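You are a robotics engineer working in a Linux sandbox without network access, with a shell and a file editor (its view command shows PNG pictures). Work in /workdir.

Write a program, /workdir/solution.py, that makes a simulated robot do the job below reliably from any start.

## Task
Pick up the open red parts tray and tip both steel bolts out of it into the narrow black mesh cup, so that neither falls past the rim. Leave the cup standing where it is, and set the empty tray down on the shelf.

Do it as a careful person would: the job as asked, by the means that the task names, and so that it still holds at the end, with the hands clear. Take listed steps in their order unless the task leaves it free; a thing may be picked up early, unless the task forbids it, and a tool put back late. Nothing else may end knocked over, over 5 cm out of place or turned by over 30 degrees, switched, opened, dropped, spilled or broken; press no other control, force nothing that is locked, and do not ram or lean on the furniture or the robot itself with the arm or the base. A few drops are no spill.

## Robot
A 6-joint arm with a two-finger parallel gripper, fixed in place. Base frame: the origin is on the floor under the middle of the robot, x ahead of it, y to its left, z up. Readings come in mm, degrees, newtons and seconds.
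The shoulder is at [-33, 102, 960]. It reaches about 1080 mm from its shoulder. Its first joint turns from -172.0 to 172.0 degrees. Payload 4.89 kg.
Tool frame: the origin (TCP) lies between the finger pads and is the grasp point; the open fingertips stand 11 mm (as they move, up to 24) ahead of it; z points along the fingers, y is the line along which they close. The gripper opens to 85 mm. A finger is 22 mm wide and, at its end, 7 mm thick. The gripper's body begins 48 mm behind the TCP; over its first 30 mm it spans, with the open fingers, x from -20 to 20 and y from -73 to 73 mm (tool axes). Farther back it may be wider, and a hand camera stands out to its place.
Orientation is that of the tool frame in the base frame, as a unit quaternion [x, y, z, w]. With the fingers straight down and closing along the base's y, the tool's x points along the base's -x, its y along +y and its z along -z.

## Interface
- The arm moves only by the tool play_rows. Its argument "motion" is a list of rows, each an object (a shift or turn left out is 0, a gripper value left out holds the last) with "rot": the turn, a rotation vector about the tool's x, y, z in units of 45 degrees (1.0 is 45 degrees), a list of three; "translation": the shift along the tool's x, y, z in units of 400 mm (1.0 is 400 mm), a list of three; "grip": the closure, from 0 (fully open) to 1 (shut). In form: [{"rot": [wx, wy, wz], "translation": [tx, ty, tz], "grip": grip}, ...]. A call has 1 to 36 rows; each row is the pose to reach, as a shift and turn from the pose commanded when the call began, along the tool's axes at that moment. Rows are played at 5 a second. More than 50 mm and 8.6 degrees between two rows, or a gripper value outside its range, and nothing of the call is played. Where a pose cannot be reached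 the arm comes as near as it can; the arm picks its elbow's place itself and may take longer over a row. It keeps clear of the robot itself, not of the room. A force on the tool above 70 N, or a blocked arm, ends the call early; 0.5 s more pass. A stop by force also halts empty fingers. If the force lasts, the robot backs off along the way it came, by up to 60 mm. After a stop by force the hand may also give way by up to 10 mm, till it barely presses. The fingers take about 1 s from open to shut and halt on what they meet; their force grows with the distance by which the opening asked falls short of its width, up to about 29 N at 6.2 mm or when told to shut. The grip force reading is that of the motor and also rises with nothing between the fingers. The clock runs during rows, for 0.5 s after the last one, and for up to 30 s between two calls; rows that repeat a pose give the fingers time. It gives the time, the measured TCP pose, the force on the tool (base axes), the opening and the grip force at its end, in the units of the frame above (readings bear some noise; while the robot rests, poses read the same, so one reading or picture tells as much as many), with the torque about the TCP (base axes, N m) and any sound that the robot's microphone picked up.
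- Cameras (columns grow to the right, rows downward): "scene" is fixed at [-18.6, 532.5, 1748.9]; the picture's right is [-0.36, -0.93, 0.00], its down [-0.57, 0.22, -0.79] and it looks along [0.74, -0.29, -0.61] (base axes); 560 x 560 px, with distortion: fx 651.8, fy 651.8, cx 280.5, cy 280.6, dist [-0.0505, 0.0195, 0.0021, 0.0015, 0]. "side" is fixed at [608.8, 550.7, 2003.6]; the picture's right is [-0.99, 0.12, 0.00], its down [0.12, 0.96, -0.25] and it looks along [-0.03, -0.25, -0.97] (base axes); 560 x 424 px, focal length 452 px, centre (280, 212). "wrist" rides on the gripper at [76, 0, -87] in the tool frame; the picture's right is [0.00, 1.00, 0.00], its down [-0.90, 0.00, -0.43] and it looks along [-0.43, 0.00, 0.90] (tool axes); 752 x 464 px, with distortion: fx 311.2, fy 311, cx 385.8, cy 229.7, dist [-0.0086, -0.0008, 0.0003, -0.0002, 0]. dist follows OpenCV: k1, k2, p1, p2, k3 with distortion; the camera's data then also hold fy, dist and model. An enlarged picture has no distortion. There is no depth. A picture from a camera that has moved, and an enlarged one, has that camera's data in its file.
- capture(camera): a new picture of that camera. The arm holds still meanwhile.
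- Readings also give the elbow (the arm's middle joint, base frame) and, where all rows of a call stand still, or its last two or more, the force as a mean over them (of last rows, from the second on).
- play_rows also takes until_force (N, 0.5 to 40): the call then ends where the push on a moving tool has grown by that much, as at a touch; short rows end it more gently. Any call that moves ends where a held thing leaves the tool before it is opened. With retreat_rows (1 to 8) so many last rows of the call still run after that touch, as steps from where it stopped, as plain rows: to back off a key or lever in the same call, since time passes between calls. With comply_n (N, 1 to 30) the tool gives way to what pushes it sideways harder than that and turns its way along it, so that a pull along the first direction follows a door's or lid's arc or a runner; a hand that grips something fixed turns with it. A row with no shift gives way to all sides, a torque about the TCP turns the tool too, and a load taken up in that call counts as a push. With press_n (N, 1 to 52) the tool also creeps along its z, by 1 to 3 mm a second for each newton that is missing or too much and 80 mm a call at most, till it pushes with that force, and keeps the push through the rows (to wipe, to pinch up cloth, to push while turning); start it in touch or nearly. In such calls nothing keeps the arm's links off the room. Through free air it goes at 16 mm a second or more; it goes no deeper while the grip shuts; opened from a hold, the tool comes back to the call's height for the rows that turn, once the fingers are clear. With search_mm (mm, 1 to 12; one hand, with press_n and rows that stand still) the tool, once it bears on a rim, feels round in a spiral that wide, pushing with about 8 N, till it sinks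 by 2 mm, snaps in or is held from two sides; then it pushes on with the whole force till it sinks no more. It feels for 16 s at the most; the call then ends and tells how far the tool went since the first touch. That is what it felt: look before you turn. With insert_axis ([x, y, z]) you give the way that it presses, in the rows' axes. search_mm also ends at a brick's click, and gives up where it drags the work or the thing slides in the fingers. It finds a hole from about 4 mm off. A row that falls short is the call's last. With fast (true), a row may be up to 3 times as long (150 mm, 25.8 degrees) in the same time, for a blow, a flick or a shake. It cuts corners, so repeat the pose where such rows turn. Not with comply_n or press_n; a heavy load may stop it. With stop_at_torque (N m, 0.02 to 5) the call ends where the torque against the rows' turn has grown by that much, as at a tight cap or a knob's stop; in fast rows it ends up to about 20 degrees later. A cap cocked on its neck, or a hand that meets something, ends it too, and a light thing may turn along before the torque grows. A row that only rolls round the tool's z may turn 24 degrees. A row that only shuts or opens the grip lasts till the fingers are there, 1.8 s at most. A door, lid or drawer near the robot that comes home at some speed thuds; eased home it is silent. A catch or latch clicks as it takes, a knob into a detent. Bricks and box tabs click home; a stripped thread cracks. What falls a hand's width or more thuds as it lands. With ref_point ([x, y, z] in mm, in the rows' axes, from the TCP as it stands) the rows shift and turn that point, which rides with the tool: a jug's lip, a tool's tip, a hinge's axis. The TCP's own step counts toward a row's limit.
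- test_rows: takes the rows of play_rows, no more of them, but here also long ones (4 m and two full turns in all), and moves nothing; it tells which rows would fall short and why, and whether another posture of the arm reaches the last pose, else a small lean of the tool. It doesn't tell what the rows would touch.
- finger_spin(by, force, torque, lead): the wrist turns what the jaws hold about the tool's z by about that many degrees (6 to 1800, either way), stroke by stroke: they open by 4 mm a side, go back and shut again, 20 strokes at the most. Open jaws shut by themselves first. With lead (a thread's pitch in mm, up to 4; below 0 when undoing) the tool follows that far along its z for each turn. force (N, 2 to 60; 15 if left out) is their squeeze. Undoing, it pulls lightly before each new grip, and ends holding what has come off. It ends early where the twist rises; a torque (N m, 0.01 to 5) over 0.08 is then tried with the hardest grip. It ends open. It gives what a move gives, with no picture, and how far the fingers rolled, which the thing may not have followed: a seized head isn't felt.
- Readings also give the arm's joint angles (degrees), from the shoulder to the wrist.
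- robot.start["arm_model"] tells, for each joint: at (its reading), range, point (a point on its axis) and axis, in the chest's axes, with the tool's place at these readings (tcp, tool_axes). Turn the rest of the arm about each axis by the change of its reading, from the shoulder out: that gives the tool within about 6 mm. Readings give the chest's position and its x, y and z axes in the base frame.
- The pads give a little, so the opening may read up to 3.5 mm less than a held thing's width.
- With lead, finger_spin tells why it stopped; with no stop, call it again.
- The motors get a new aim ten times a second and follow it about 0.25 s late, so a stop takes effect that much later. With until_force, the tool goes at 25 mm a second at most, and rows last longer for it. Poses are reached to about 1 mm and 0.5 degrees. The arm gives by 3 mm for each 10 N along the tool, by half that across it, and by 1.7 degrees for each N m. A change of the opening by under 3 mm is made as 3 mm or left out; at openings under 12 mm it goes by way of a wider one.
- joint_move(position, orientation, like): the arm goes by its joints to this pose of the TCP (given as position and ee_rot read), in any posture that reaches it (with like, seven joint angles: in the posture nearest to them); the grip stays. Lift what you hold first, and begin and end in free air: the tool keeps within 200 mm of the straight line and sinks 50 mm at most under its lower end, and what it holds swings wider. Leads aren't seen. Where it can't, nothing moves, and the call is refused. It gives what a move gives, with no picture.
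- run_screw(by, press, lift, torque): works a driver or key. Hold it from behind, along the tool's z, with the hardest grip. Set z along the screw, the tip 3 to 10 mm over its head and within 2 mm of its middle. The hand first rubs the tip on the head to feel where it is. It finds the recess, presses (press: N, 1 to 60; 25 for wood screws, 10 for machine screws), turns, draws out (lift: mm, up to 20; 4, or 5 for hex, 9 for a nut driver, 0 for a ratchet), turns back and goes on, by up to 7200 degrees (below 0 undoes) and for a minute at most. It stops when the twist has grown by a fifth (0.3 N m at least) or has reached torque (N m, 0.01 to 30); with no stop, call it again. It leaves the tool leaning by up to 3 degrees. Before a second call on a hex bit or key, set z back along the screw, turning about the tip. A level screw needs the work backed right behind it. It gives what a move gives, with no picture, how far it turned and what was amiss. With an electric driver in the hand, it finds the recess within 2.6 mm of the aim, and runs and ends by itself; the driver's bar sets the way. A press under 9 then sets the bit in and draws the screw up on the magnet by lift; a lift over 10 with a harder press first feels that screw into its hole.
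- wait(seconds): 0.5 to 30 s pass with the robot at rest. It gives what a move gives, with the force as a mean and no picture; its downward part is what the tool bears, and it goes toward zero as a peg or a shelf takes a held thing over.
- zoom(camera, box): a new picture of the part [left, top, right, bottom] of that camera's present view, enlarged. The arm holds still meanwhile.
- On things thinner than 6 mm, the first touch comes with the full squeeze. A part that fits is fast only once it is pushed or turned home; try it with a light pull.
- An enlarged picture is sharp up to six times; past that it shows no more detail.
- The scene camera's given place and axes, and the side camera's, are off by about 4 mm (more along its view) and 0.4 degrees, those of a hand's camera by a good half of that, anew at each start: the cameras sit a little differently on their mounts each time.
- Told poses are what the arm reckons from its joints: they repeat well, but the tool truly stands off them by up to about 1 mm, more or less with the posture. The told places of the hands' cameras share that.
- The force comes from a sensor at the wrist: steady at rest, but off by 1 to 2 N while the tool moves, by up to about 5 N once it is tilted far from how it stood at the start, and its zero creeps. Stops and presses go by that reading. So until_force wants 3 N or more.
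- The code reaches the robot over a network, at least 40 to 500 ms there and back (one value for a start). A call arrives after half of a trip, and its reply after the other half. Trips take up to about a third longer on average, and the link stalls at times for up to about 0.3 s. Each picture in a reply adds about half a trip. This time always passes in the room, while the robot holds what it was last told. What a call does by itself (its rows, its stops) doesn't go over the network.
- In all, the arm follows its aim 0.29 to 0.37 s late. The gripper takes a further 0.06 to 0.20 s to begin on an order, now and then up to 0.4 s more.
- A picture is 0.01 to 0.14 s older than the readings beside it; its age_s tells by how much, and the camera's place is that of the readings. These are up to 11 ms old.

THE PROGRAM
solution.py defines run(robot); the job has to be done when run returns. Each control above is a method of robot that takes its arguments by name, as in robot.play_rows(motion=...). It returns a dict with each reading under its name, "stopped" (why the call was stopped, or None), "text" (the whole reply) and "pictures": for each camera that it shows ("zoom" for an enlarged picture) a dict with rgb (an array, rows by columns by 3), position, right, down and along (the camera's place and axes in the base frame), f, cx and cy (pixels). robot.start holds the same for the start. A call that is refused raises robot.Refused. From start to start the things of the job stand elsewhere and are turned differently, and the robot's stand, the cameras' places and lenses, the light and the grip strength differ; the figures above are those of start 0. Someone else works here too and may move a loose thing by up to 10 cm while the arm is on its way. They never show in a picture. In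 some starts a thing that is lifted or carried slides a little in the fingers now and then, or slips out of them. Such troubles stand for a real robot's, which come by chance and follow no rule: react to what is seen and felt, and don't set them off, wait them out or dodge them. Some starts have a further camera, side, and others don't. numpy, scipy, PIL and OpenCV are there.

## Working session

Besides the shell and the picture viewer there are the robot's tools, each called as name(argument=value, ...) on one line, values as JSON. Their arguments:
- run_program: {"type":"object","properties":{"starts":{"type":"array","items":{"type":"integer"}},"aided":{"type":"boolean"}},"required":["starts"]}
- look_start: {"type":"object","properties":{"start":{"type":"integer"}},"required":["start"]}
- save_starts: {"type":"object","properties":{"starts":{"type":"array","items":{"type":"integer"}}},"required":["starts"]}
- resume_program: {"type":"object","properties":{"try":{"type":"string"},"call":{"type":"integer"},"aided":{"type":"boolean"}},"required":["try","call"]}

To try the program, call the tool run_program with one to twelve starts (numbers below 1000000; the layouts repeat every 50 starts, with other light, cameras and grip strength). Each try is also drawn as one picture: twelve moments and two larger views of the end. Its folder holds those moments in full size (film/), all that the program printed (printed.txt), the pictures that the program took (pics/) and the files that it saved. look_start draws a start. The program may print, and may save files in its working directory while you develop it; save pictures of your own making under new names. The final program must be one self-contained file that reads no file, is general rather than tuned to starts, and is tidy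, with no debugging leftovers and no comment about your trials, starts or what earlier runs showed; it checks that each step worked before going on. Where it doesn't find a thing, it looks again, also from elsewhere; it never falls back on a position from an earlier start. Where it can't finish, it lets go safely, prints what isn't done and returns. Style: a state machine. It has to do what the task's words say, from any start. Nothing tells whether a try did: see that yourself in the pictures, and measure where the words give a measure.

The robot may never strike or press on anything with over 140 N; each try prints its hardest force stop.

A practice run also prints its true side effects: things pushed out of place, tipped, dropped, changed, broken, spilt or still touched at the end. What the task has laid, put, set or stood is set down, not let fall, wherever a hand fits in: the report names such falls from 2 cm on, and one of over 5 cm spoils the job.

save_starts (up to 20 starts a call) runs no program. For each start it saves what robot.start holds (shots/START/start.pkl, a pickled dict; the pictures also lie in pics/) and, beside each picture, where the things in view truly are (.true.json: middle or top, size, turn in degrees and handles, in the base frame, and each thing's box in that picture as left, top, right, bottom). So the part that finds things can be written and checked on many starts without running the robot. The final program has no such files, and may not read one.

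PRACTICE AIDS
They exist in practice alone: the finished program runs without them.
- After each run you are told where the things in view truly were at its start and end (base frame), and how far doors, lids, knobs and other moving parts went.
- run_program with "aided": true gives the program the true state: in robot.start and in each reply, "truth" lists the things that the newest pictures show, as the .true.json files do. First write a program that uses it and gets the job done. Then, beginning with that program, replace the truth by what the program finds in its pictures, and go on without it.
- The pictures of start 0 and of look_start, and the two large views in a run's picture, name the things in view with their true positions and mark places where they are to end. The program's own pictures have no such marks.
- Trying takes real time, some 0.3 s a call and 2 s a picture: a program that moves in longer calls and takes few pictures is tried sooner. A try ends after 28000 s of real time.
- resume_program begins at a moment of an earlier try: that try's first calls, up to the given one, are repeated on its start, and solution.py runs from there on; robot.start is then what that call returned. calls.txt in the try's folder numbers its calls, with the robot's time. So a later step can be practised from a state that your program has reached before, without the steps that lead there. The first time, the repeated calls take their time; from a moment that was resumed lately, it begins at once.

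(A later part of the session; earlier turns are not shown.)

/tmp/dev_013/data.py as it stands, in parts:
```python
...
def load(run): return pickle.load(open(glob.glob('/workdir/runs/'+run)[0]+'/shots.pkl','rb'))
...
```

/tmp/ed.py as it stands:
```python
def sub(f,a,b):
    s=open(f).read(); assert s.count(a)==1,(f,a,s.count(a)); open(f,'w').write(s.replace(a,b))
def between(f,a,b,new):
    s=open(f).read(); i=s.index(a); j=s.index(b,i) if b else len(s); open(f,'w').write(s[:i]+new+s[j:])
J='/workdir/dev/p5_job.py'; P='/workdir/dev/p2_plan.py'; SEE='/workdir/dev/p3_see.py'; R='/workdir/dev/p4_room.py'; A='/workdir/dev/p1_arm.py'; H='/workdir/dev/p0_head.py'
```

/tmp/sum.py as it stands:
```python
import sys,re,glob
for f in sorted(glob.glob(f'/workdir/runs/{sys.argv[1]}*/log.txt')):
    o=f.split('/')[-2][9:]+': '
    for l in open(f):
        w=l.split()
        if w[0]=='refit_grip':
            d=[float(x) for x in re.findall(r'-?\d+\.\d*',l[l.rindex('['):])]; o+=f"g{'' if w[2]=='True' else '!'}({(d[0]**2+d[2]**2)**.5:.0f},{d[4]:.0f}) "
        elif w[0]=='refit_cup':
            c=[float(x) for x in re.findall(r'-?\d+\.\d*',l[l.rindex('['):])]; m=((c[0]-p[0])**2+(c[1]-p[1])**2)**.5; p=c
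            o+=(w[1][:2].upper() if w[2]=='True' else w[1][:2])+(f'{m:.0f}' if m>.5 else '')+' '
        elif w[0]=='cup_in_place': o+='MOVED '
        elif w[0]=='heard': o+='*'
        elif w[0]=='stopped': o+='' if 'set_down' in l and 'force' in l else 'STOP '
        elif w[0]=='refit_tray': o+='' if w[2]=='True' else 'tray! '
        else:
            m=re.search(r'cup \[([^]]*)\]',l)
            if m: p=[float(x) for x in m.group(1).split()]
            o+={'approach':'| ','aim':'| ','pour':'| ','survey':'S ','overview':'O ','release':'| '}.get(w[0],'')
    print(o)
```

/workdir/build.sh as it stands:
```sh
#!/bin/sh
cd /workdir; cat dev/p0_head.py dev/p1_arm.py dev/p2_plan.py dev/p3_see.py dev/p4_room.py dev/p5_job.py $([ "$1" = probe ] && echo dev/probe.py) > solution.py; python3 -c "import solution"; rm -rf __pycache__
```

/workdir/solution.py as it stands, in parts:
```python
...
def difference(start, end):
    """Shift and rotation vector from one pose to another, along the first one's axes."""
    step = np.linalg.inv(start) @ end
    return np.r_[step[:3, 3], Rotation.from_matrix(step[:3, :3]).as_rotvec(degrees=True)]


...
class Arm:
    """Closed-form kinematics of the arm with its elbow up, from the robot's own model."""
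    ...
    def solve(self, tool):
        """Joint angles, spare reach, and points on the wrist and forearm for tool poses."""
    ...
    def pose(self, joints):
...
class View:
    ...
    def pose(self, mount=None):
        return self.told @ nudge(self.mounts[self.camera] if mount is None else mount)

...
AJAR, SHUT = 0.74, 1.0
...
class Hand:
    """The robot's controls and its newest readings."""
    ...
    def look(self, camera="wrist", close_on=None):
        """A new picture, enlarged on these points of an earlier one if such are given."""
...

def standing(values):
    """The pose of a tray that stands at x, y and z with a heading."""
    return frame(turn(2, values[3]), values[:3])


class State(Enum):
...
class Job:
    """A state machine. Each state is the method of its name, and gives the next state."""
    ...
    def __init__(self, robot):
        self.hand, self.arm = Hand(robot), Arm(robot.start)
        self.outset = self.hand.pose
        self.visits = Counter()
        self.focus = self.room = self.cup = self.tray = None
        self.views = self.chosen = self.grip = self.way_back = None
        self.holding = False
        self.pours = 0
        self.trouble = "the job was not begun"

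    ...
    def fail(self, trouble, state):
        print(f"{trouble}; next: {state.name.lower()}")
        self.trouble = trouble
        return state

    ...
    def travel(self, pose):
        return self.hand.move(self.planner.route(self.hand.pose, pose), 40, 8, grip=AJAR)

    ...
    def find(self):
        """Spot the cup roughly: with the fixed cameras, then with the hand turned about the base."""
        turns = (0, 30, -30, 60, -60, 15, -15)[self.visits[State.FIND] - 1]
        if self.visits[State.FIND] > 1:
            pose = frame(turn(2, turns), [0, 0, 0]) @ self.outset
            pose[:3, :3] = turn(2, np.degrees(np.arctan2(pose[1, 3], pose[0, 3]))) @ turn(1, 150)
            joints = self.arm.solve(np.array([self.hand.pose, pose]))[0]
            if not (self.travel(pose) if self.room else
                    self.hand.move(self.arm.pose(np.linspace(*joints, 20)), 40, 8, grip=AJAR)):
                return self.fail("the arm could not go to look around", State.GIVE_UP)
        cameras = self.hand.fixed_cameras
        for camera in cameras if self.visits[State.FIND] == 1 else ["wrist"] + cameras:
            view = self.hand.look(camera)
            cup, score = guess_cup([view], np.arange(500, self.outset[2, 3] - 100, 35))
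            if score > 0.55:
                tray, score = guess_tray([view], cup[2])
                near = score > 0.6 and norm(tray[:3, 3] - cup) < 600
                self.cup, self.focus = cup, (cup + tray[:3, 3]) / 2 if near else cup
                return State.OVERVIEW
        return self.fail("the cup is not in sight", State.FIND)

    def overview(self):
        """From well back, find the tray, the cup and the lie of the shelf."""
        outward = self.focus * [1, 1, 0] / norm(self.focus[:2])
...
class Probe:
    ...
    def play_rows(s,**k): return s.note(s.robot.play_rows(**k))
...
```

View /workdir/runs/018_start206/film.png

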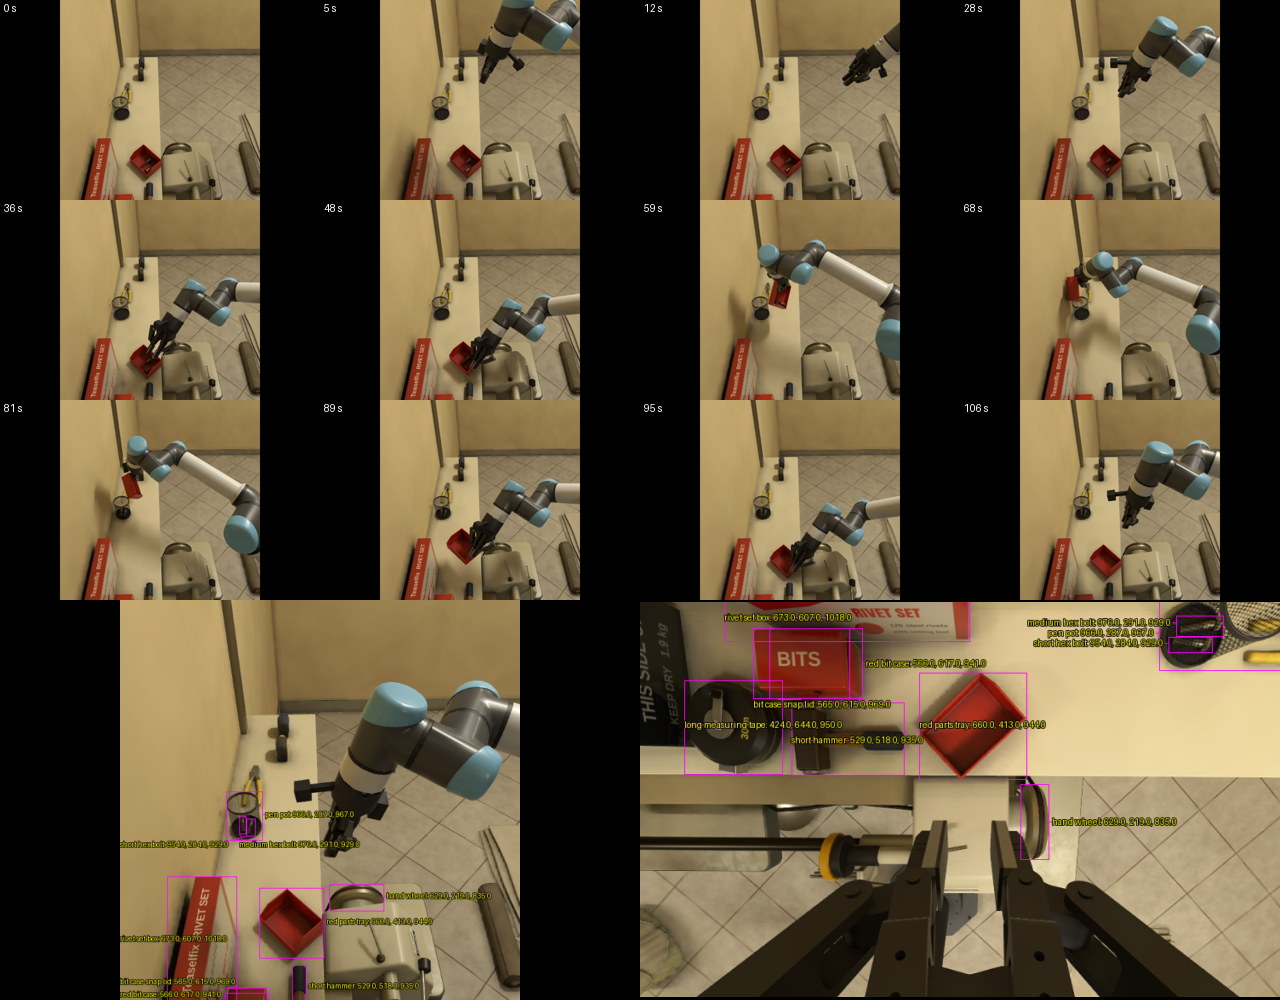

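```bash
cd /workdir && cat > dev/force.py <<'EOF'

_find=Job.find; _g2=guess_cup; _plan=Job.plan; _aim=Job.aim; _pourst=Job.pour
MODE=[None]
def find(self):
    global guess_cup
    if MODE[0] is None:
        x=self.hand.robot.start['pictures']['scene']['position']
        c=_g2([self.hand.first_views[0]],np.arange(500,1200,35))[0]
        MODE[0]='never' if c[1]>370 else 'third' if c[1]<200 else 'second' if c[0]<800 else 'refuse'
        print('MODE',MODE[0],c)
    n=self.visits[State.FIND]
    blind={'never':True,'third':n<4,'second':n<2}.get(MODE[0],False)
    if blind: guess_cup=lambda *a:(None,0.0)
    try: return _find(self)
    finally: guess_cup=_g2
Job.find=find
def aim(self):
    if MODE[0]=='refuse': self.hand.robot.play_rows(motion=[{'translation':[1,0,0]}])
    return _aim(self)
Job.aim=aim
EOF
./build.sh probe && cat dev/force.py >> solution.py && python3 -c "import solution"
```

```text
(no output)
```

run_program(starts=[250,252,253,257], aided=true)

```text
start 250: the program ran to its end; ended at 24 s after 16 calls; force stops 0; side effects: none; picture: runs/019_start250/film.png
truly, at the start (base frame, mm): red parts tray middle [664.0, 403.0, 944.0], turned -120.0 degrees; pen pot middle [889.0, 398.0, 967.0], turned -33.0 degrees; medium hex bolt middle [665.0, 402.0, 929.0], turned -123.0 degrees; short hex bolt middle [643.0, 376.0, 929.0], turned 54.0 degrees
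truly, at the end (base frame, mm): red parts tray middle [664.0, 403.0, 944.0], turned -120.0 degrees; pen pot middle [889.0, 398.0, 967.0], turned -33.0 degrees; medium hex bolt middle [665.0, 402.0, 929.0], turned -123.0 degrees; short hex bolt middle [643.0, 376.0, 929.0], turned 54.0 degrees
MODE never [892. 404. 920.]
the cup is not in sight; next: find
the cup is not in sight; next: find
the cup is not in sight; next: find
the cup is not in sight; next: find
the arm could not go to look around; next: give_up
Not finished: the arm could not go to look around; the bolts have not been poured.

start 252: the program ran to its end; ended at 5 s after 3 calls; force stops 0; side effects: none; picture: runs/019_start252/film.png
truly, at the start (base frame, mm): red parts tray middle [628.0, 369.0, 944.0], turned 7.0 degrees; pen pot middle [827.0, 183.0, 967.0], turned 137.0 degrees; medium hex bolt middle [628.0, 371.0, 929.0], turned 4.0 degrees; short hex bolt middle [661.0, 368.0, 929.0], turned -180.0 degrees
truly, at the end (base frame, mm): red parts tray middle [628.0, 369.0, 944.0], turned 7.0 degrees; pen pot middle [827.0, 183.0, 967.0], turned 137.0 degrees; medium hex bolt middle [628.0, 371.0, 929.0], turned 4.0 degrees; short hex bolt middle [661.0, 368.0, 929.0], turned -180.0 degrees
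MODE third [824. 184. 920.]
the cup is not in sight; next: find
the arm could not go to look around; next: give_up
Not finished: the arm could not go to look around; the bolts have not been poured.

start 253: the program ran to its end; ended at 122 s after 58 calls; force stops 0; side effects: none; picture: runs/019_start253/film.png
truly, at the start (base frame, mm): red parts tray middle [679.0, 444.0, 944.0], turned 161.0 degrees; pen pot middle [737.0, 294.0, 967.0], turned 110.0 degrees; medium hex bolt middle [678.0, 443.0, 929.0], turned 158.0 degrees; short hex bolt middle [649.0, 460.0, 929.0], turned -25.0 degrees
truly, at the end (base frame, mm): red parts tray middle [678.0, 445.0, 944.0], turned 161.0 degrees; pen pot middle [733.0, 295.0, 967.0], turned 107.0 degrees; medium hex bolt middle [748.0, 305.0, 929.0], turned 31.0 degrees; short hex bolt middle [721.0, 308.0, 934.0], turned 134.0 degrees; rivet set box middle [637.0, 643.0, 1018.0], turned -45.0 degrees; short hammer middle [494.0, 553.0, 935.0], turned -45.0 degrees; bit case snap lid middle [530.0, 650.0, 969.0], turned to -0.0 degrees (shut 0.0, open 100.0); red bit case middle [531.0, 652.0, 941.0], turned -45.0 degrees; hand wheel middle [594.0, 255.0, 835.0], turned to 0.0 degrees (shut 0.0, open 360.0)
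truly, parts that move: bit case snap lid turns from 0 (shut) to 100 (open) degrees: -0 at the start, -0 to -0 on the way, -0 at the end; hand wheel turns from 0 (shut) to 360 (open) degrees: 0 at the start, 0 to 0 on the way, 0 at the end
MODE second [732. 300. 920.]
the cup is not in sight; next: find
plan 0.9 -1 -1 b200 at[56.2  2. ] z[-0.  -0.8 -0.6] cam0.8
Done: the bolts lie in the standing cup and the tray stands empty on the shelf.

start 257: the program ran to its end; ended at 69 s after 33 calls; force stops 0; side effects: none; picture: runs/019_start257/film.png
truly, at the start (base frame, mm): red parts tray middle [700.0, 417.0, 944.0], turned -134.0 degrees; pen pot middle [834.0, 321.0, 967.0], turned -147.0 degrees; medium hex bolt middle [701.0, 416.0, 929.0], turned -137.0 degrees; short hex bolt middle [673.0, 397.0, 929.0], turned 39.0 degrees
truly, at the end (base frame, mm): red parts tray middle [700.0, 417.0, 944.0], turned -134.0 degrees; pen pot middle [834.0, 321.0, 967.0], turned -147.0 degrees; medium hex bolt middle [723.0, 460.0, 929.0], turned -140.0 degrees; short hex bolt middle [711.0, 450.0, 929.0], turned 17.0 degrees; rivet set box middle [637.0, 643.0, 1018.0], turned -45.0 degrees; hand wheel middle [594.0, 255.0, 835.0], turned to 0.0 degrees (shut 0.0, open 360.0); bit case snap lid middle [530.0, 650.0, 969.0], turned to -0.0 degrees (shut 0.0, open 100.0); short hammer middle [494.0, 553.0, 935.0], turned -45.0 degrees; red bit case middle [531.0, 652.0, 941.0], turned -45.0 degrees; pliers middle [1042.0, 192.0, 926.0], turned -45.0 degrees
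truly, parts that move: bit case snap lid turns from 0 (shut) to 100 (open) degrees: -0 at the start, -0 to -0 on the way, -0 at the end; hand wheel turns from 0 (shut) to 360 (open) degrees: 0 at the start, 0 to 0 on the way, 0 at the end
MODE refuse [832. 328. 920.]
plan 0.2 -1 -1 b120 at[ 0.  41.1] z[-0.8  0.  -0.6] cam0.8
a call was refused (row 1 steps farther than a row can; nothing moved); next: give_up
Not finished: a call was refused (row 1 steps farther than a row can; nothing moved); the bolts have not been poured.
```

```bash
cd /workdir && for s in 250 252; do cat runs/019_start$s/log.txt | cut -c1-200; cut -c1-260 runs/019_start$s/calls.txt | tail -8; done; python3 - <<'EOF'
import pickle,numpy as np
for s in (250,252,253,257):
    sh=pickle.load(open(f'/workdir/runs/019_start{s}/shots.pkl','rb'))
    print(s,sh[0][2]['position'],sh[0][2]['ee_rot'],sh[0][2]['joint angles'], sh[-1][2]['position'], sh[-1][2]['joint angles'])
print(sh[0][2]['arm_model']['range'])
EOF
```

```text
find t=0.0 w=85.2 ff=0.1
find t=3.7 w=22.0 ff=0.1
find t=9.2 w=22.0 ff=0.0
find t=14.6 w=22.0 ff=0.0
find t=23.9 w=22.0 ff=0.0
give_up t=23.9 w=22.0 ff=0.0
9 9.5 s capture
10 9.6 s capture
11 14.6 s play_rows
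12 14.7 s capture
13 14.9 s capture
14 15.1 s capture
15 23.0 s play_rows
16 23.9 s play_rows
find t=0.0 w=85.1 ff=0.1
find t=4.5 w=22.1 ff=0.0
give_up t=4.5 w=22.1 ff=0.0
1 2.0 s capture
2 2.4 s capture
3 4.5 s play_rows
250 [376.6, -92.5, 1309.2] [-0.001, 1.0, 0.0, 0.0] [-40.3, -19.4, 0.0, 80.3, 60.9, 90.0, -40.3] [268.4, 279.5, 1308.6] [21.2, -36.6, 0.0, 100.5, 91.0, 77.7, -22.0]
252 [248.4, 298.1, 1352.0] [-0.001, 1.0, 0.0, 0.0] [35.4, -13.3, 0.0, 69.1, 55.8, 90.0, 35.3] [248.4, 298.1, 1352.0] [35.4, -13.3, 0.0, 69.1, 55.8, 90.0, 35.3]
253 [361.0, 142.8, 1337.2] [0.0, 1.0, 0.0, -0.001] [1.6, -17.0, 0.0, 74.1, 57.0, 90.0, 1.6] [615.7, 382.7, 1210.9] [20.6, 14.3, 0.0, 69.2, 98.9, 83.2, 156.7]
257 [369.7, -117.7, 1330.8] [0.0, 1.0, 0.0, 0.0] [-44.7, -17.7, 0.0, 75.6, 58.0, 90.0, -44.7] [727.9, 387.2, 1081.4] [12.1, 22.7, 0.0, 95.2, 162.2, 64.4, 156.2]
[[-170.0, 170.0], [-95.0, 112.0], [0.0, 0.0], [2.0, 164.0], [-66.0, 273.0], [-170.0, 170.0], [-175.0, 175.0]]
```

View /workdir/runs/019_start250/film.png

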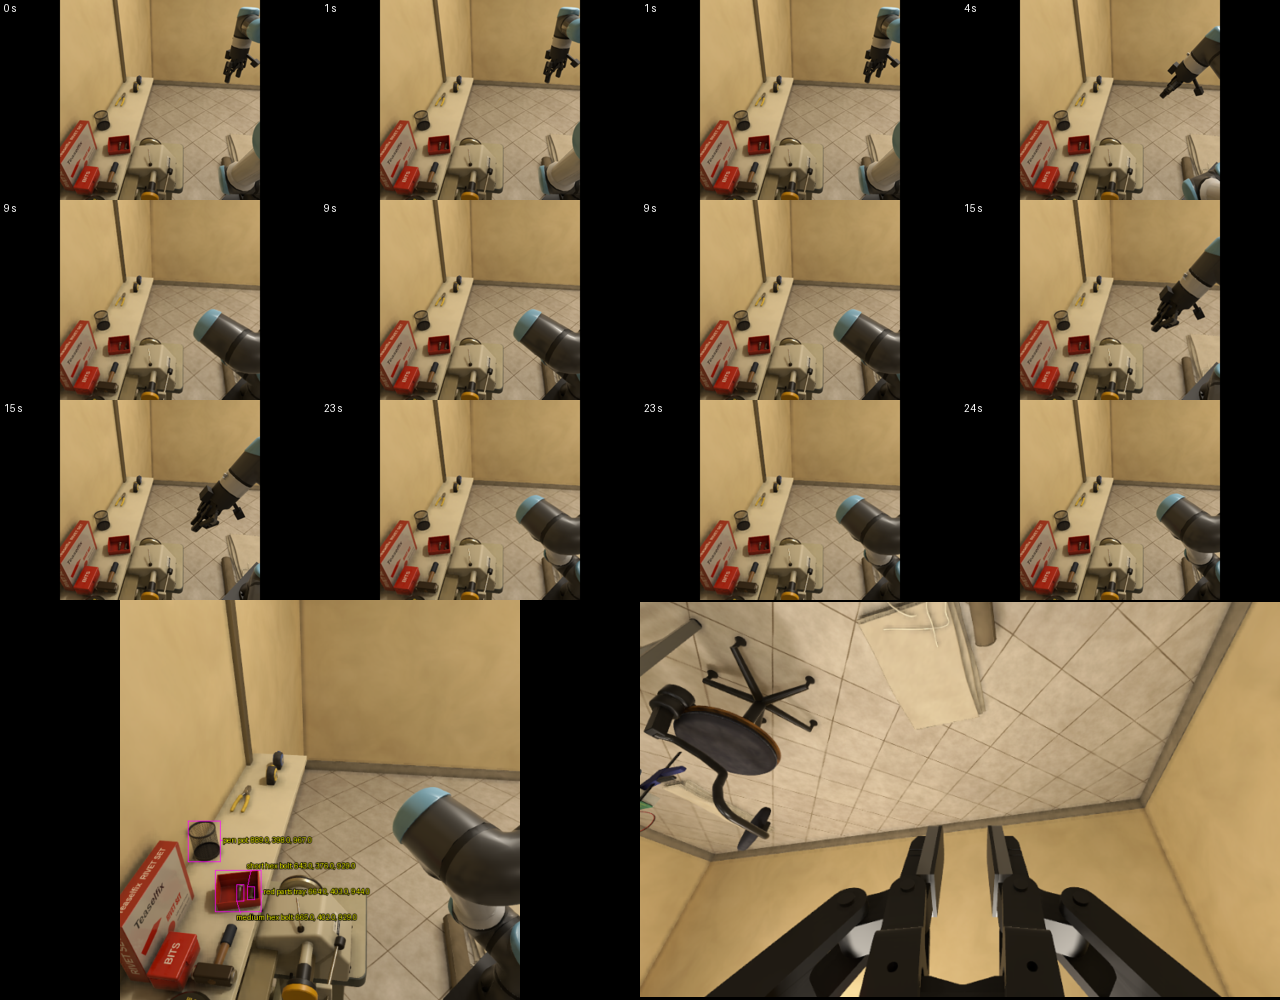

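```bash
cd /workdir && cat >> solution.py <<'EOF'
_mv=Hand.move
def move(self,poses,*a,**k):
    ok=_mv(self,poses,*a,**k)
    if not ok: print('MISS',difference(self.pose,poses[-1]),self.robot.rd['text'][:500],Arm(self.robot.start).solve(poses[-1])[0])
    return ok
Hand.move=move
EOF
```

```text
(no output)
```

run_program(starts=[250,252], aided=true)

```text
start 250: the program ran to its end; ended at 24 s after 16 calls; force stops 0; side effects: none; picture: runs/020_start250/film.png
truly, at the start (base frame, mm): red parts tray middle [664.0, 403.0, 944.0], turned -120.0 degrees; pen pot middle [889.0, 398.0, 967.0], turned -33.0 degrees; medium hex bolt middle [665.0, 402.0, 929.0], turned -123.0 degrees; short hex bolt middle [643.0, 376.0, 929.0], turned 54.0 degrees
truly, at the end (base frame, mm): red parts tray middle [664.0, 403.0, 944.0], turned -120.0 degrees; pen pot middle [889.0, 398.0, 967.0], turned -33.0 degrees; medium hex bolt middle [665.0, 402.0, 929.0], turned -123.0 degrees; short hex bolt middle [643.0, 376.0, 929.0], turned 54.0 degrees
MODE never [892. 404. 920.]
the cup is not in sight; next: find
the cup is not in sight; next: find
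the cup is not in sight; next: find
the cup is not in sight; next: find
MISS [  20.9 -102.3  -12.4    7.2   -0.2   12.2] t: 23.9
position: [208.8, -341.7, 1309.1]
ee_rot: [0.481, 0.838, -0.127, 0.224]
force: [-0.5, -0.4, 0.2]
torque: [0.03, -0.09, 0.04]
width: 22.0
finger_force: 0.0
joint angles: [-101.7, -33.1, 0.0, 98.3, 88.2, 70.4, -37.9]
elbow: [114.0, 226.1, 1316.0]
out of reach, approached as far as the arm can: row 1 (row 1: the arm would meet the robot's body; short by 12.0 mm and 2.0 degrees)
joints allow a turn about the tool's z of: [210.0, -130.0]
chest position: [-0.1, -0.2, 960.0]
chest axes: [[1.0,  [-118.3  -32.8   98.2   87.8   69.5  -40.4]
the arm could not go to look around; next: give_up
Not finished: the arm could not go to look around; the bolts have not been poured.

start 252: the program ran to its end; ended at 4 s after 3 calls; force stops 0; side effects: none; picture: runs/020_start252/film.png
truly, at the start (base frame, mm): red parts tray middle [628.0, 369.0, 944.0], turned 7.0 degrees; pen pot middle [827.0, 183.0, 967.0], turned 137.0 degrees; medium hex bolt middle [628.0, 371.0, 929.0], turned 4.0 degrees; short hex bolt middle [661.0, 368.0, 929.0], turned -180.0 degrees
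truly, at the end (base frame, mm): red parts tray middle [628.0, 369.0, 944.0], turned 7.0 degrees; pen pot middle [827.0, 183.0, 967.0], turned 137.0 degrees; medium hex bolt middle [628.0, 371.0, 929.0], turned 4.0 degrees; short hex bolt middle [661.0, 368.0, 929.0], turned -180.0 degrees
MODE third [824. 184. 920.]
the cup is not in sight; next: find
MISS [109.2  97.8  -6.8 -13.7 -18.6 -56. ] t: 4.3
position: [204.9, 334.8, 1349.6]
ee_rot: [-0.196, 0.978, 0.056, 0.05]
force: [0.3, -0.6, -0.1]
torque: [0.09, 0.01, 0.01]
width: 22.1
finger_force: 0.0
joint angles: [43.3, -17.8, 0.0, 75.5, 66.0, 87.6, 20.8]
elbow: [-40.3, -84.0, 1365.0]
out of reach, approached as far as the arm can: row 6 (row 6: the arm would meet the robot's body; short by 5.0 mm and 2.0 degrees)
joints allow a turn about the tool's z of: [150.0, -190.0]
chest position: [-0.1, -0.1, 960.0]
chest axes: [[1.0, 0.0, 0.0 [ 62.6 -29.2  91.5  91.1  81.3 -15.4]
the arm could not go to look around; next: give_up
Not finished: the arm could not go to look around; the bolts have not been poured.
```

```bash
cd /workdir && cat > /tmp/e2.py <<'EOF'
exec(open('/tmp/ed.py').read())
between(J,'        turns = (0, 30, -30','            view = self.hand.look(camera)\n            cup, score','''        cameras = self.hand.fixed_cameras
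        if self.visits[State.FIND] > 1:
            cameras = ["wrist"] + cameras
            joints = [LOOKOUT_SWINGS[self.visits[State.FIND] - 2], *LOOKOUT_JOINTS]
            if self.room:
                self.travel(self.arm.pose(joints))
            else:
                way = np.linspace(self.arm.solve(self.hand.pose)[0], joints, 20)
                self.hand.move(self.arm.pose(way), 40, 8, grip=AJAR)
            if self.hand.stopped:
                return self.fail("the arm met something as it went to look around", State.GIVE_UP)
        for camera in cameras:
''')
sub(J,'np.arange(500, self.outset[2, 3] - 100, 35)','np.arange(500, 1220, 35)')
sub(J,'        self.outset = self.hand.pose\n','')
sub(J,'with the hand turned about the base','with the hand swung about the base')
sub(J,'''def standing(values):''','''LOOKOUT_SWINGS = (10, -25, 35, -60, 20, -10)
LOOKOUT_JOINTS = (-8, 65, 87, 90, 0)


def standing(values):''')
EOF
python3 /tmp/e2.py && ./build.sh probe && cat dev/force.py >> solution.py && sed -i "s/'third':n<4/'third':n<3/" solution.py && cat >> solution.py <<'EOF'
_mv=Hand.move
def move(self,poses,*a,**k):
    ok=_mv(self,poses,*a,**k)
    if not ok and not self.stopped: print('MISS',difference(self.pose,poses[-1]),self.robot.rd['text'][:400])
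    return ok
Hand.move=move
EOF
python3 -c "import solution"
```

```text
(no output)
```

run_program(starts=[250,252,255], aided=true)

```text
start 250: the program ran to its end; ended at 34 s after 27 calls; force stops 0; side effects: none; picture: runs/021_start250/film.png
truly, at the start (base frame, mm): red parts tray middle [664.0, 403.0, 944.0], turned -120.0 degrees; pen pot middle [889.0, 398.0, 967.0], turned -33.0 degrees; medium hex bolt middle [665.0, 402.0, 929.0], turned -123.0 degrees; short hex bolt middle [643.0, 376.0, 929.0], turned 54.0 degrees
truly, at the end (base frame, mm): red parts tray middle [664.0, 403.0, 944.0], turned -120.0 degrees; pen pot middle [889.0, 398.0, 967.0], turned -33.0 degrees; medium hex bolt middle [665.0, 402.0, 929.0], turned -123.0 degrees; short hex bolt middle [643.0, 376.0, 929.0], turned 54.0 degrees
MODE never [892. 404. 920.]
the cup is not in sight; next: find
the cup is not in sight; next: find
the cup is not in sight; next: find
the cup is not in sight; next: find
the cup is not in sight; next: find
the cup is not in sight; next: find
the cup is not in sight; next: find
Not finished: the cup is not in sight; the bolts have not been poured.

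start 252: the program ran to its end; ended at 115 s after 60 calls; force stops 0; side effects: none; picture: runs/021_start252/film.png
truly, at the start (base frame, mm): red parts tray middle [628.0, 369.0, 944.0], turned 7.0 degrees; pen pot middle [827.0, 183.0, 967.0], turned 137.0 degrees; medium hex bolt middle [628.0, 371.0, 929.0], turned 4.0 degrees; short hex bolt middle [661.0, 368.0, 929.0], turned -180.0 degrees
truly, at the end (base frame, mm): red parts tray middle [629.0, 369.0, 944.0], turned 7.0 degrees; pen pot middle [817.0, 179.0, 967.0], turned 140.0 degrees; medium hex bolt middle [824.0, 178.0, 934.0], turned 75.0 degrees; short hex bolt middle [812.0, 188.0, 929.0], turned -38.0 degrees; rivet set box middle [602.0, 607.0, 1018.0], turned -45.0 degrees; hand wheel middle [559.0, 219.0, 835.0], turned to 0.0 degrees (shut 0.0, open 360.0); short hammer middle [458.0, 518.0, 935.0], turned -45.0 degrees; bit case snap lid middle [494.0, 615.0, 969.0], turned to -0.0 degrees (shut 0.0, open 100.0); red bit case middle [496.0, 617.0, 941.0], turned -45.0 degrees
truly, parts that move: bit case snap lid turns from 0 (shut) to 100 (open) degrees: -0 at the start, -0 to -0 on the way, -0 at the end; hand wheel turns from 0 (shut) to 360 (open) degrees: 0 at the start, 0 to 0 on the way, 0 at the end
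MODE third [824. 184. 920.]
the cup is not in sight; next: find
the cup is not in sight; next: find
plan 0.0 -1 1 b140 at[56.2  7. ] z[ 0.   0.8 -0.6] cam0.8
Done: the bolts lie in the standing cup and the tray stands empty on the shelf.

start 255: the program ran to its end; ended at 161 s after 57 calls; force stops 0; side effects: none; picture: runs/021_start255/film.png
truly, at the start (base frame, mm): red parts tray middle [566.0, 491.0, 944.0], turned -136.0 degrees; pen pot middle [660.0, 342.0, 967.0], turned -167.0 degrees; medium hex bolt middle [567.0, 490.0, 929.0], turned -139.0 degrees; short hex bolt middle [538.0, 472.0, 929.0], turned 37.0 degrees
truly, at the end (base frame, mm): red parts tray middle [566.0, 491.0, 944.0], turned -137.0 degrees; pen pot middle [660.0, 336.0, 967.0], turned -170.0 degrees; medium hex bolt middle [650.0, 335.0, 929.0], turned -139.0 degrees; short hex bolt middle [663.0, 361.0, 945.0], turned -120.0 degrees; rivet set box middle [567.0, 642.0, 1018.0], turned -45.0 degrees; short hammer middle [423.0, 553.0, 935.0], turned -45.0 degrees; bit case snap lid middle [459.0, 650.0, 969.0], turned to -0.0 degrees (shut 0.0, open 100.0); red bit case middle [461.0, 652.0, 941.0], turned -45.0 degrees; long measuring tape middle [318.0, 679.0, 950.0], turned 35.0 degrees; hand wheel middle [523.0, 255.0, 835.0], turned to 0.0 degrees (shut 0.0, open 360.0)
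truly, parts that move: bit case snap lid turns from 0 (shut) to 100 (open) degrees: -0 at the start, -0 to -0 on the way, -0 at the end; hand wheel turns from 0 (shut) to 360 (open) degrees: 0 at the start, 0 to 0 on the way, 0 at the end
MODE second [652. 340. 920.]
the cup is not in sight; next: find
plan 0.2 -1 1 b300 at[56.2 10.5] z[ 0.   0.3 -1. ] cam0.3
Done: the bolts lie in the standing cup and the tray stands empty on the shelf.
```

```bash
cd /workdir && python3 /tmp/sum.py 021; cut -c1-170 runs/021_start252/log.txt | tail -28; cat /tmp/tile.py; ls runs/021_start252/pics | grep png
```

```text
250: 
252: O S wr SC | g(2,-0) wr SC g(3,-0) WR | g(3,-0) WR g(3,-1) WR g(3,-0) WR g(3,-1) WR11 | g(1,-0) wr SC | WR3 
255: O S WR5 | g(1,-0) wr SC g(1,0) WR | g(1,0) WR g(1,-0) WR g(2,-0) WR g(3,0) WR4 | g(1,-0) WR3 | WR 
grasp t=58.5 w=3.1 ff=22.1 cup [828.3 182.7 917.5] tray [628.8 368.4 917.5] 6.9 | ERR tray [ 0.1 -3.7  0.6] cup [ 1.3 -0.3 -0.5]
   refit_grip wrist True [[83, 83]] [-0.5 -0.7 -2.2  0.3 -0.4 -0.2]
   refit_cup wrist False [[0, 0]] [828.3 182.7 917.5]
   refit_cup scene True [[108, 108]] [828.3 182.7 917.5]
lift t=60.5 w=3.1 ff=22.3 cup [828.3 182.7 917.5] tray [628.8 368.4 917.5] 6.9 | ERR tray [ 0.5 -0.3 -0.7] cup [ 1.3 -0.3 -0.5]
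carry t=71.1 w=3.1 ff=22.1 cup [828.3 182.7 917.5] tray [628.8 368.4 917.5] 6.9 | ERR tray [ 0.4 -0.3 -0. ] cup [ 1.3 -0.3 -0.5]
   refit_grip wrist True [[81, 81]] [ 0.7 -0.7 -2.9  0.4 -0.4 -0.1]
   refit_cup wrist True [[63, 69]] [828.3 182.7 917.5]
aim t=71.1 w=3.1 ff=22.1 cup [828.3 182.7 917.5] tray [628.8 368.4 917.5] 6.9 | ERR tray [ 1.4 -1.2  0.3] cup [ 1.3 -0.3 -0.5]
   refit_grip wrist True [[81, 81]] [ 0.7 -0.8 -2.9  0.5 -0.5 -0.3]
   refit_cup wrist True [[47, 59]] [828.3 182.7 917.5]
   refit_grip wrist True [[80, 81]] [ 0.3 -0.6 -2.8  0.5 -0.7 -0.3]
   refit_cup wrist True [[42, 57]] [828.3 182.7 917.5]
   refit_grip wrist True [[80, 86]] [ 0.6 -0.3 -3.   0.6 -0.5 -0.3]
   refit_cup wrist True [[38, 44]] [828.3 182.7 917.5]
   refit_grip wrist True [[82, 89]] [ 0.1  0.2 -3.1  0.7 -0.6 -0.3]
   refit_cup wrist True [[35, 39]] [820.2 175.8 917.5]
pour t=91.5 w=3.1 ff=22.6 cup [820.2 175.8 917.5] tray [628.8 368.4 917.5] 6.9 | ERR tray [ 0.3 -1.3 -1.2] cup [ 3.2 -3.2 -0.5]
retrace t=96.5 w=3.1 ff=22.7 cup [820.2 175.8 917.5] tray [628.8 368.4 917.5] 6.9 | ERR tray [ 0.1  0.3 -1.9] cup [ 3.2 -3.2 -0.5]
   refit_grip wrist True [[81, 81]] [-0.7 -0.4 -0.9  0.8 -0.1  0.1]
   refit_cup wrist False [[0, 0]] [820.2 175.8 917.5]
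   refit_cup scene True [[108, 108]] [820.2 175.8 917.5]
stopped in set_down 103.3 stopped in row 11: the force on the tool changed by as much as was ask
set_down t=103.3 w=3.1 ff=22.6 cup [820.2 175.8 917.5] tray [628.8 368.4 917.5] 6.9 | ERR tray [ 0.2 -1.6  0.8] cup [ 3.2 -3.2 -0.5]
release t=107.7 w=22.1 ff=0.1 cup [820.2 175.8 917.5] tray [628.8 368.4 917.5] 6.9 | ERR tray [-0.2 -0.6 -0.3] cup [ 3.2 -3.2 -0.5]
   refit_cup wrist True [[99, 99]] [818.6 178.5 917.6]
   refit_tray wrist True [[141, 142]]
inspect t=114.6 w=22.1 ff=0.0 cup [818.6 178.5 917.6] tray [629.3 369.  917.3] 7.3 | ERR tray [ 0.3  0.  -0.5] cup [ 1.6 -0.5 -0.4]
import sys, cv2, numpy as np
out=sys.argv[1]; nc=int(sys.argv[2]); H=int(sys.argv[3]); fs=sys.argv[4:]
ims=[]
for f in fs:
    im=cv2.imread(f); s=H/im.shape[0]; im=cv2.resize(im,None,fx=s,fy=s,interpolation=cv2.INTER_AREA if s<1 else cv2.INTER_CUBIC)[:H]
    cv2.putText(im,'/'.join(f.replace('/pics','').split('/')[-2:])[:-4],(3,14),0,0.45,(255,0,255),1); ims.append(im)
W=max(i.shape[1] for i in ims)
ims=[cv2.copyMakeBorder(i,0,H-i.shape[0],0,W-i.shape[1],0) for i in ims]
while len(ims)%nc: ims.append(ims[0]*0)
cv2.imwrite(out,np.vstack([np.hstack(ims[k:k+nc]) for k in range(0,len(ims),nc)]))
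000_scene.png
000_side.png
000_wrist.png
001_scene.png
002_side.png
004_wrist.png
005_scene.png
006_side.png
008_wrist.png
011_wrist.png
013_wrist.png
016_wrist.png
018_wrist.png
021_wrist.png
023_wrist.png
026_wrist.png
029_wrist.png
030_scene.png
032_wrist.png
035_wrist.png
038_wrist.png
040_scene.png
044_wrist.png
046_wrist.png
049_wrist.png
051_wrist.png
054_wrist.png
061_wrist.png
062_scene.png
070_wrist.png
071_zoom.png
073_wrist.png
074_zoom.png
```

```bash
cd /workdir && python3 /tmp/tile.py /tmp/t.png 2 400 runs/021_start252/pics/046_wrist.png runs/021_start252/pics/049_wrist.png runs/021_start252/pics/051_wrist.png runs/021_start252/pics/054_wrist.png
```

```text
(no output)
```

View /tmp/t.png

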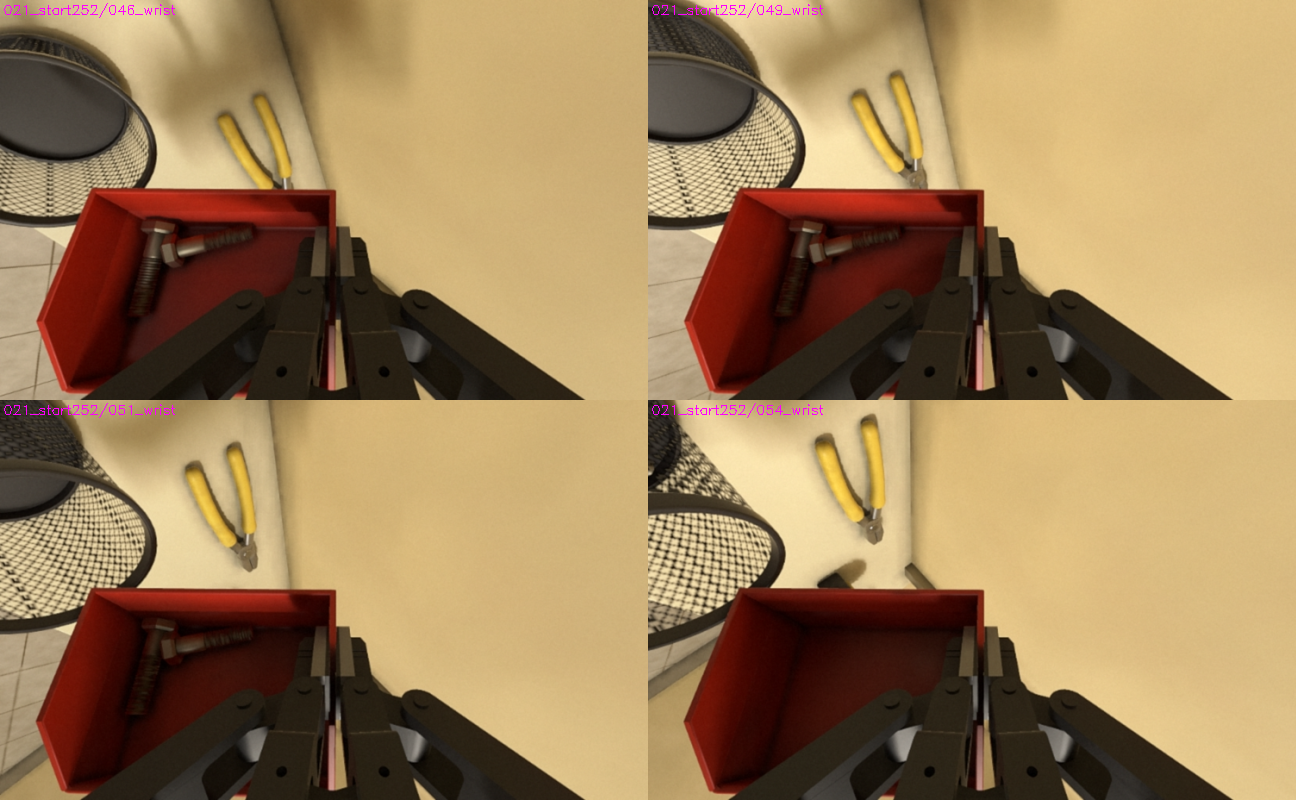

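```bash
cd /workdir && ./build.sh && python3 - <<'EOF'
import ast,re,collections
src=open('solution.py').read(); t=ast.parse(src)
defs=set()
for n in ast.walk(t):
    if isinstance(n,(ast.FunctionDef,ast.ClassDef)): defs.add(n.name)
    if isinstance(n,ast.Name) and isinstance(n.ctx,ast.Store): defs.add(n.id)
    if isinstance(n,ast.Attribute) and isinstance(n.ctx,ast.Store): defs.add(n.attr)
    if isinstance(n,ast.arg): defs.add(n.arg)
    if isinstance(n,ast.alias): defs.add(n.asname or n.name)
loads=collections.Counter()
for n in ast.walk(t):
    if isinstance(n,ast.Name) and isinstance(n.ctx,ast.Load): loads[n.id]+=1
    if isinstance(n,ast.Attribute) and isinstance(n.ctx,ast.Load): loads[n.attr]+=1
print('never read:',sorted(d for d in defs if not loads[d]))
for f in ast.walk(t):
    if isinstance(f,ast.FunctionDef):
        st={n.id for n in ast.walk(f) if isinstance(n,ast.Name) and isinstance(n.ctx,ast.Store)}|{a.arg for a in f.args.args}
        ld={n.id for n in ast.walk(f) if isinstance(n,ast.Name) and isinstance(n.ctx,ast.Load)}
        u=st-ld-{'_','self'}
        if u: print(f.name,u)
print([(i+1,len(l)) for i,l in enumerate(src.split('\n')) if len(l)>105], len(src.split('\n')))
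print(re.findall(r'open\(|pickle|truth|#.*',src))
EOF
```

```text
never read: ['_', '__init__', 'aim', 'approach', 'find', 'give_up', 'inspect', 'overview', 'survey']
[(341, 107), (358, 106), (748, 107), (940, 106), (989, 106)] 1218
['# The things of the job.', '# ---------------------------------------------------------------- geometry', '# ---------------------------------------------------------------- the arm and the room', '# Balls (x, y, z, radius) that wrap the nearly shut hand, its camera and the last link.', '# ---------------------------------------------------------------- planning', '# ---------------------------------------------------------------- seeing', '# ---------------------------------------------------------------- the hand', '# ---------------------------------------------------------------- the job', '# ------------------------------------------------------------ helpers', '# ------------------------------------------------------------ states']
```

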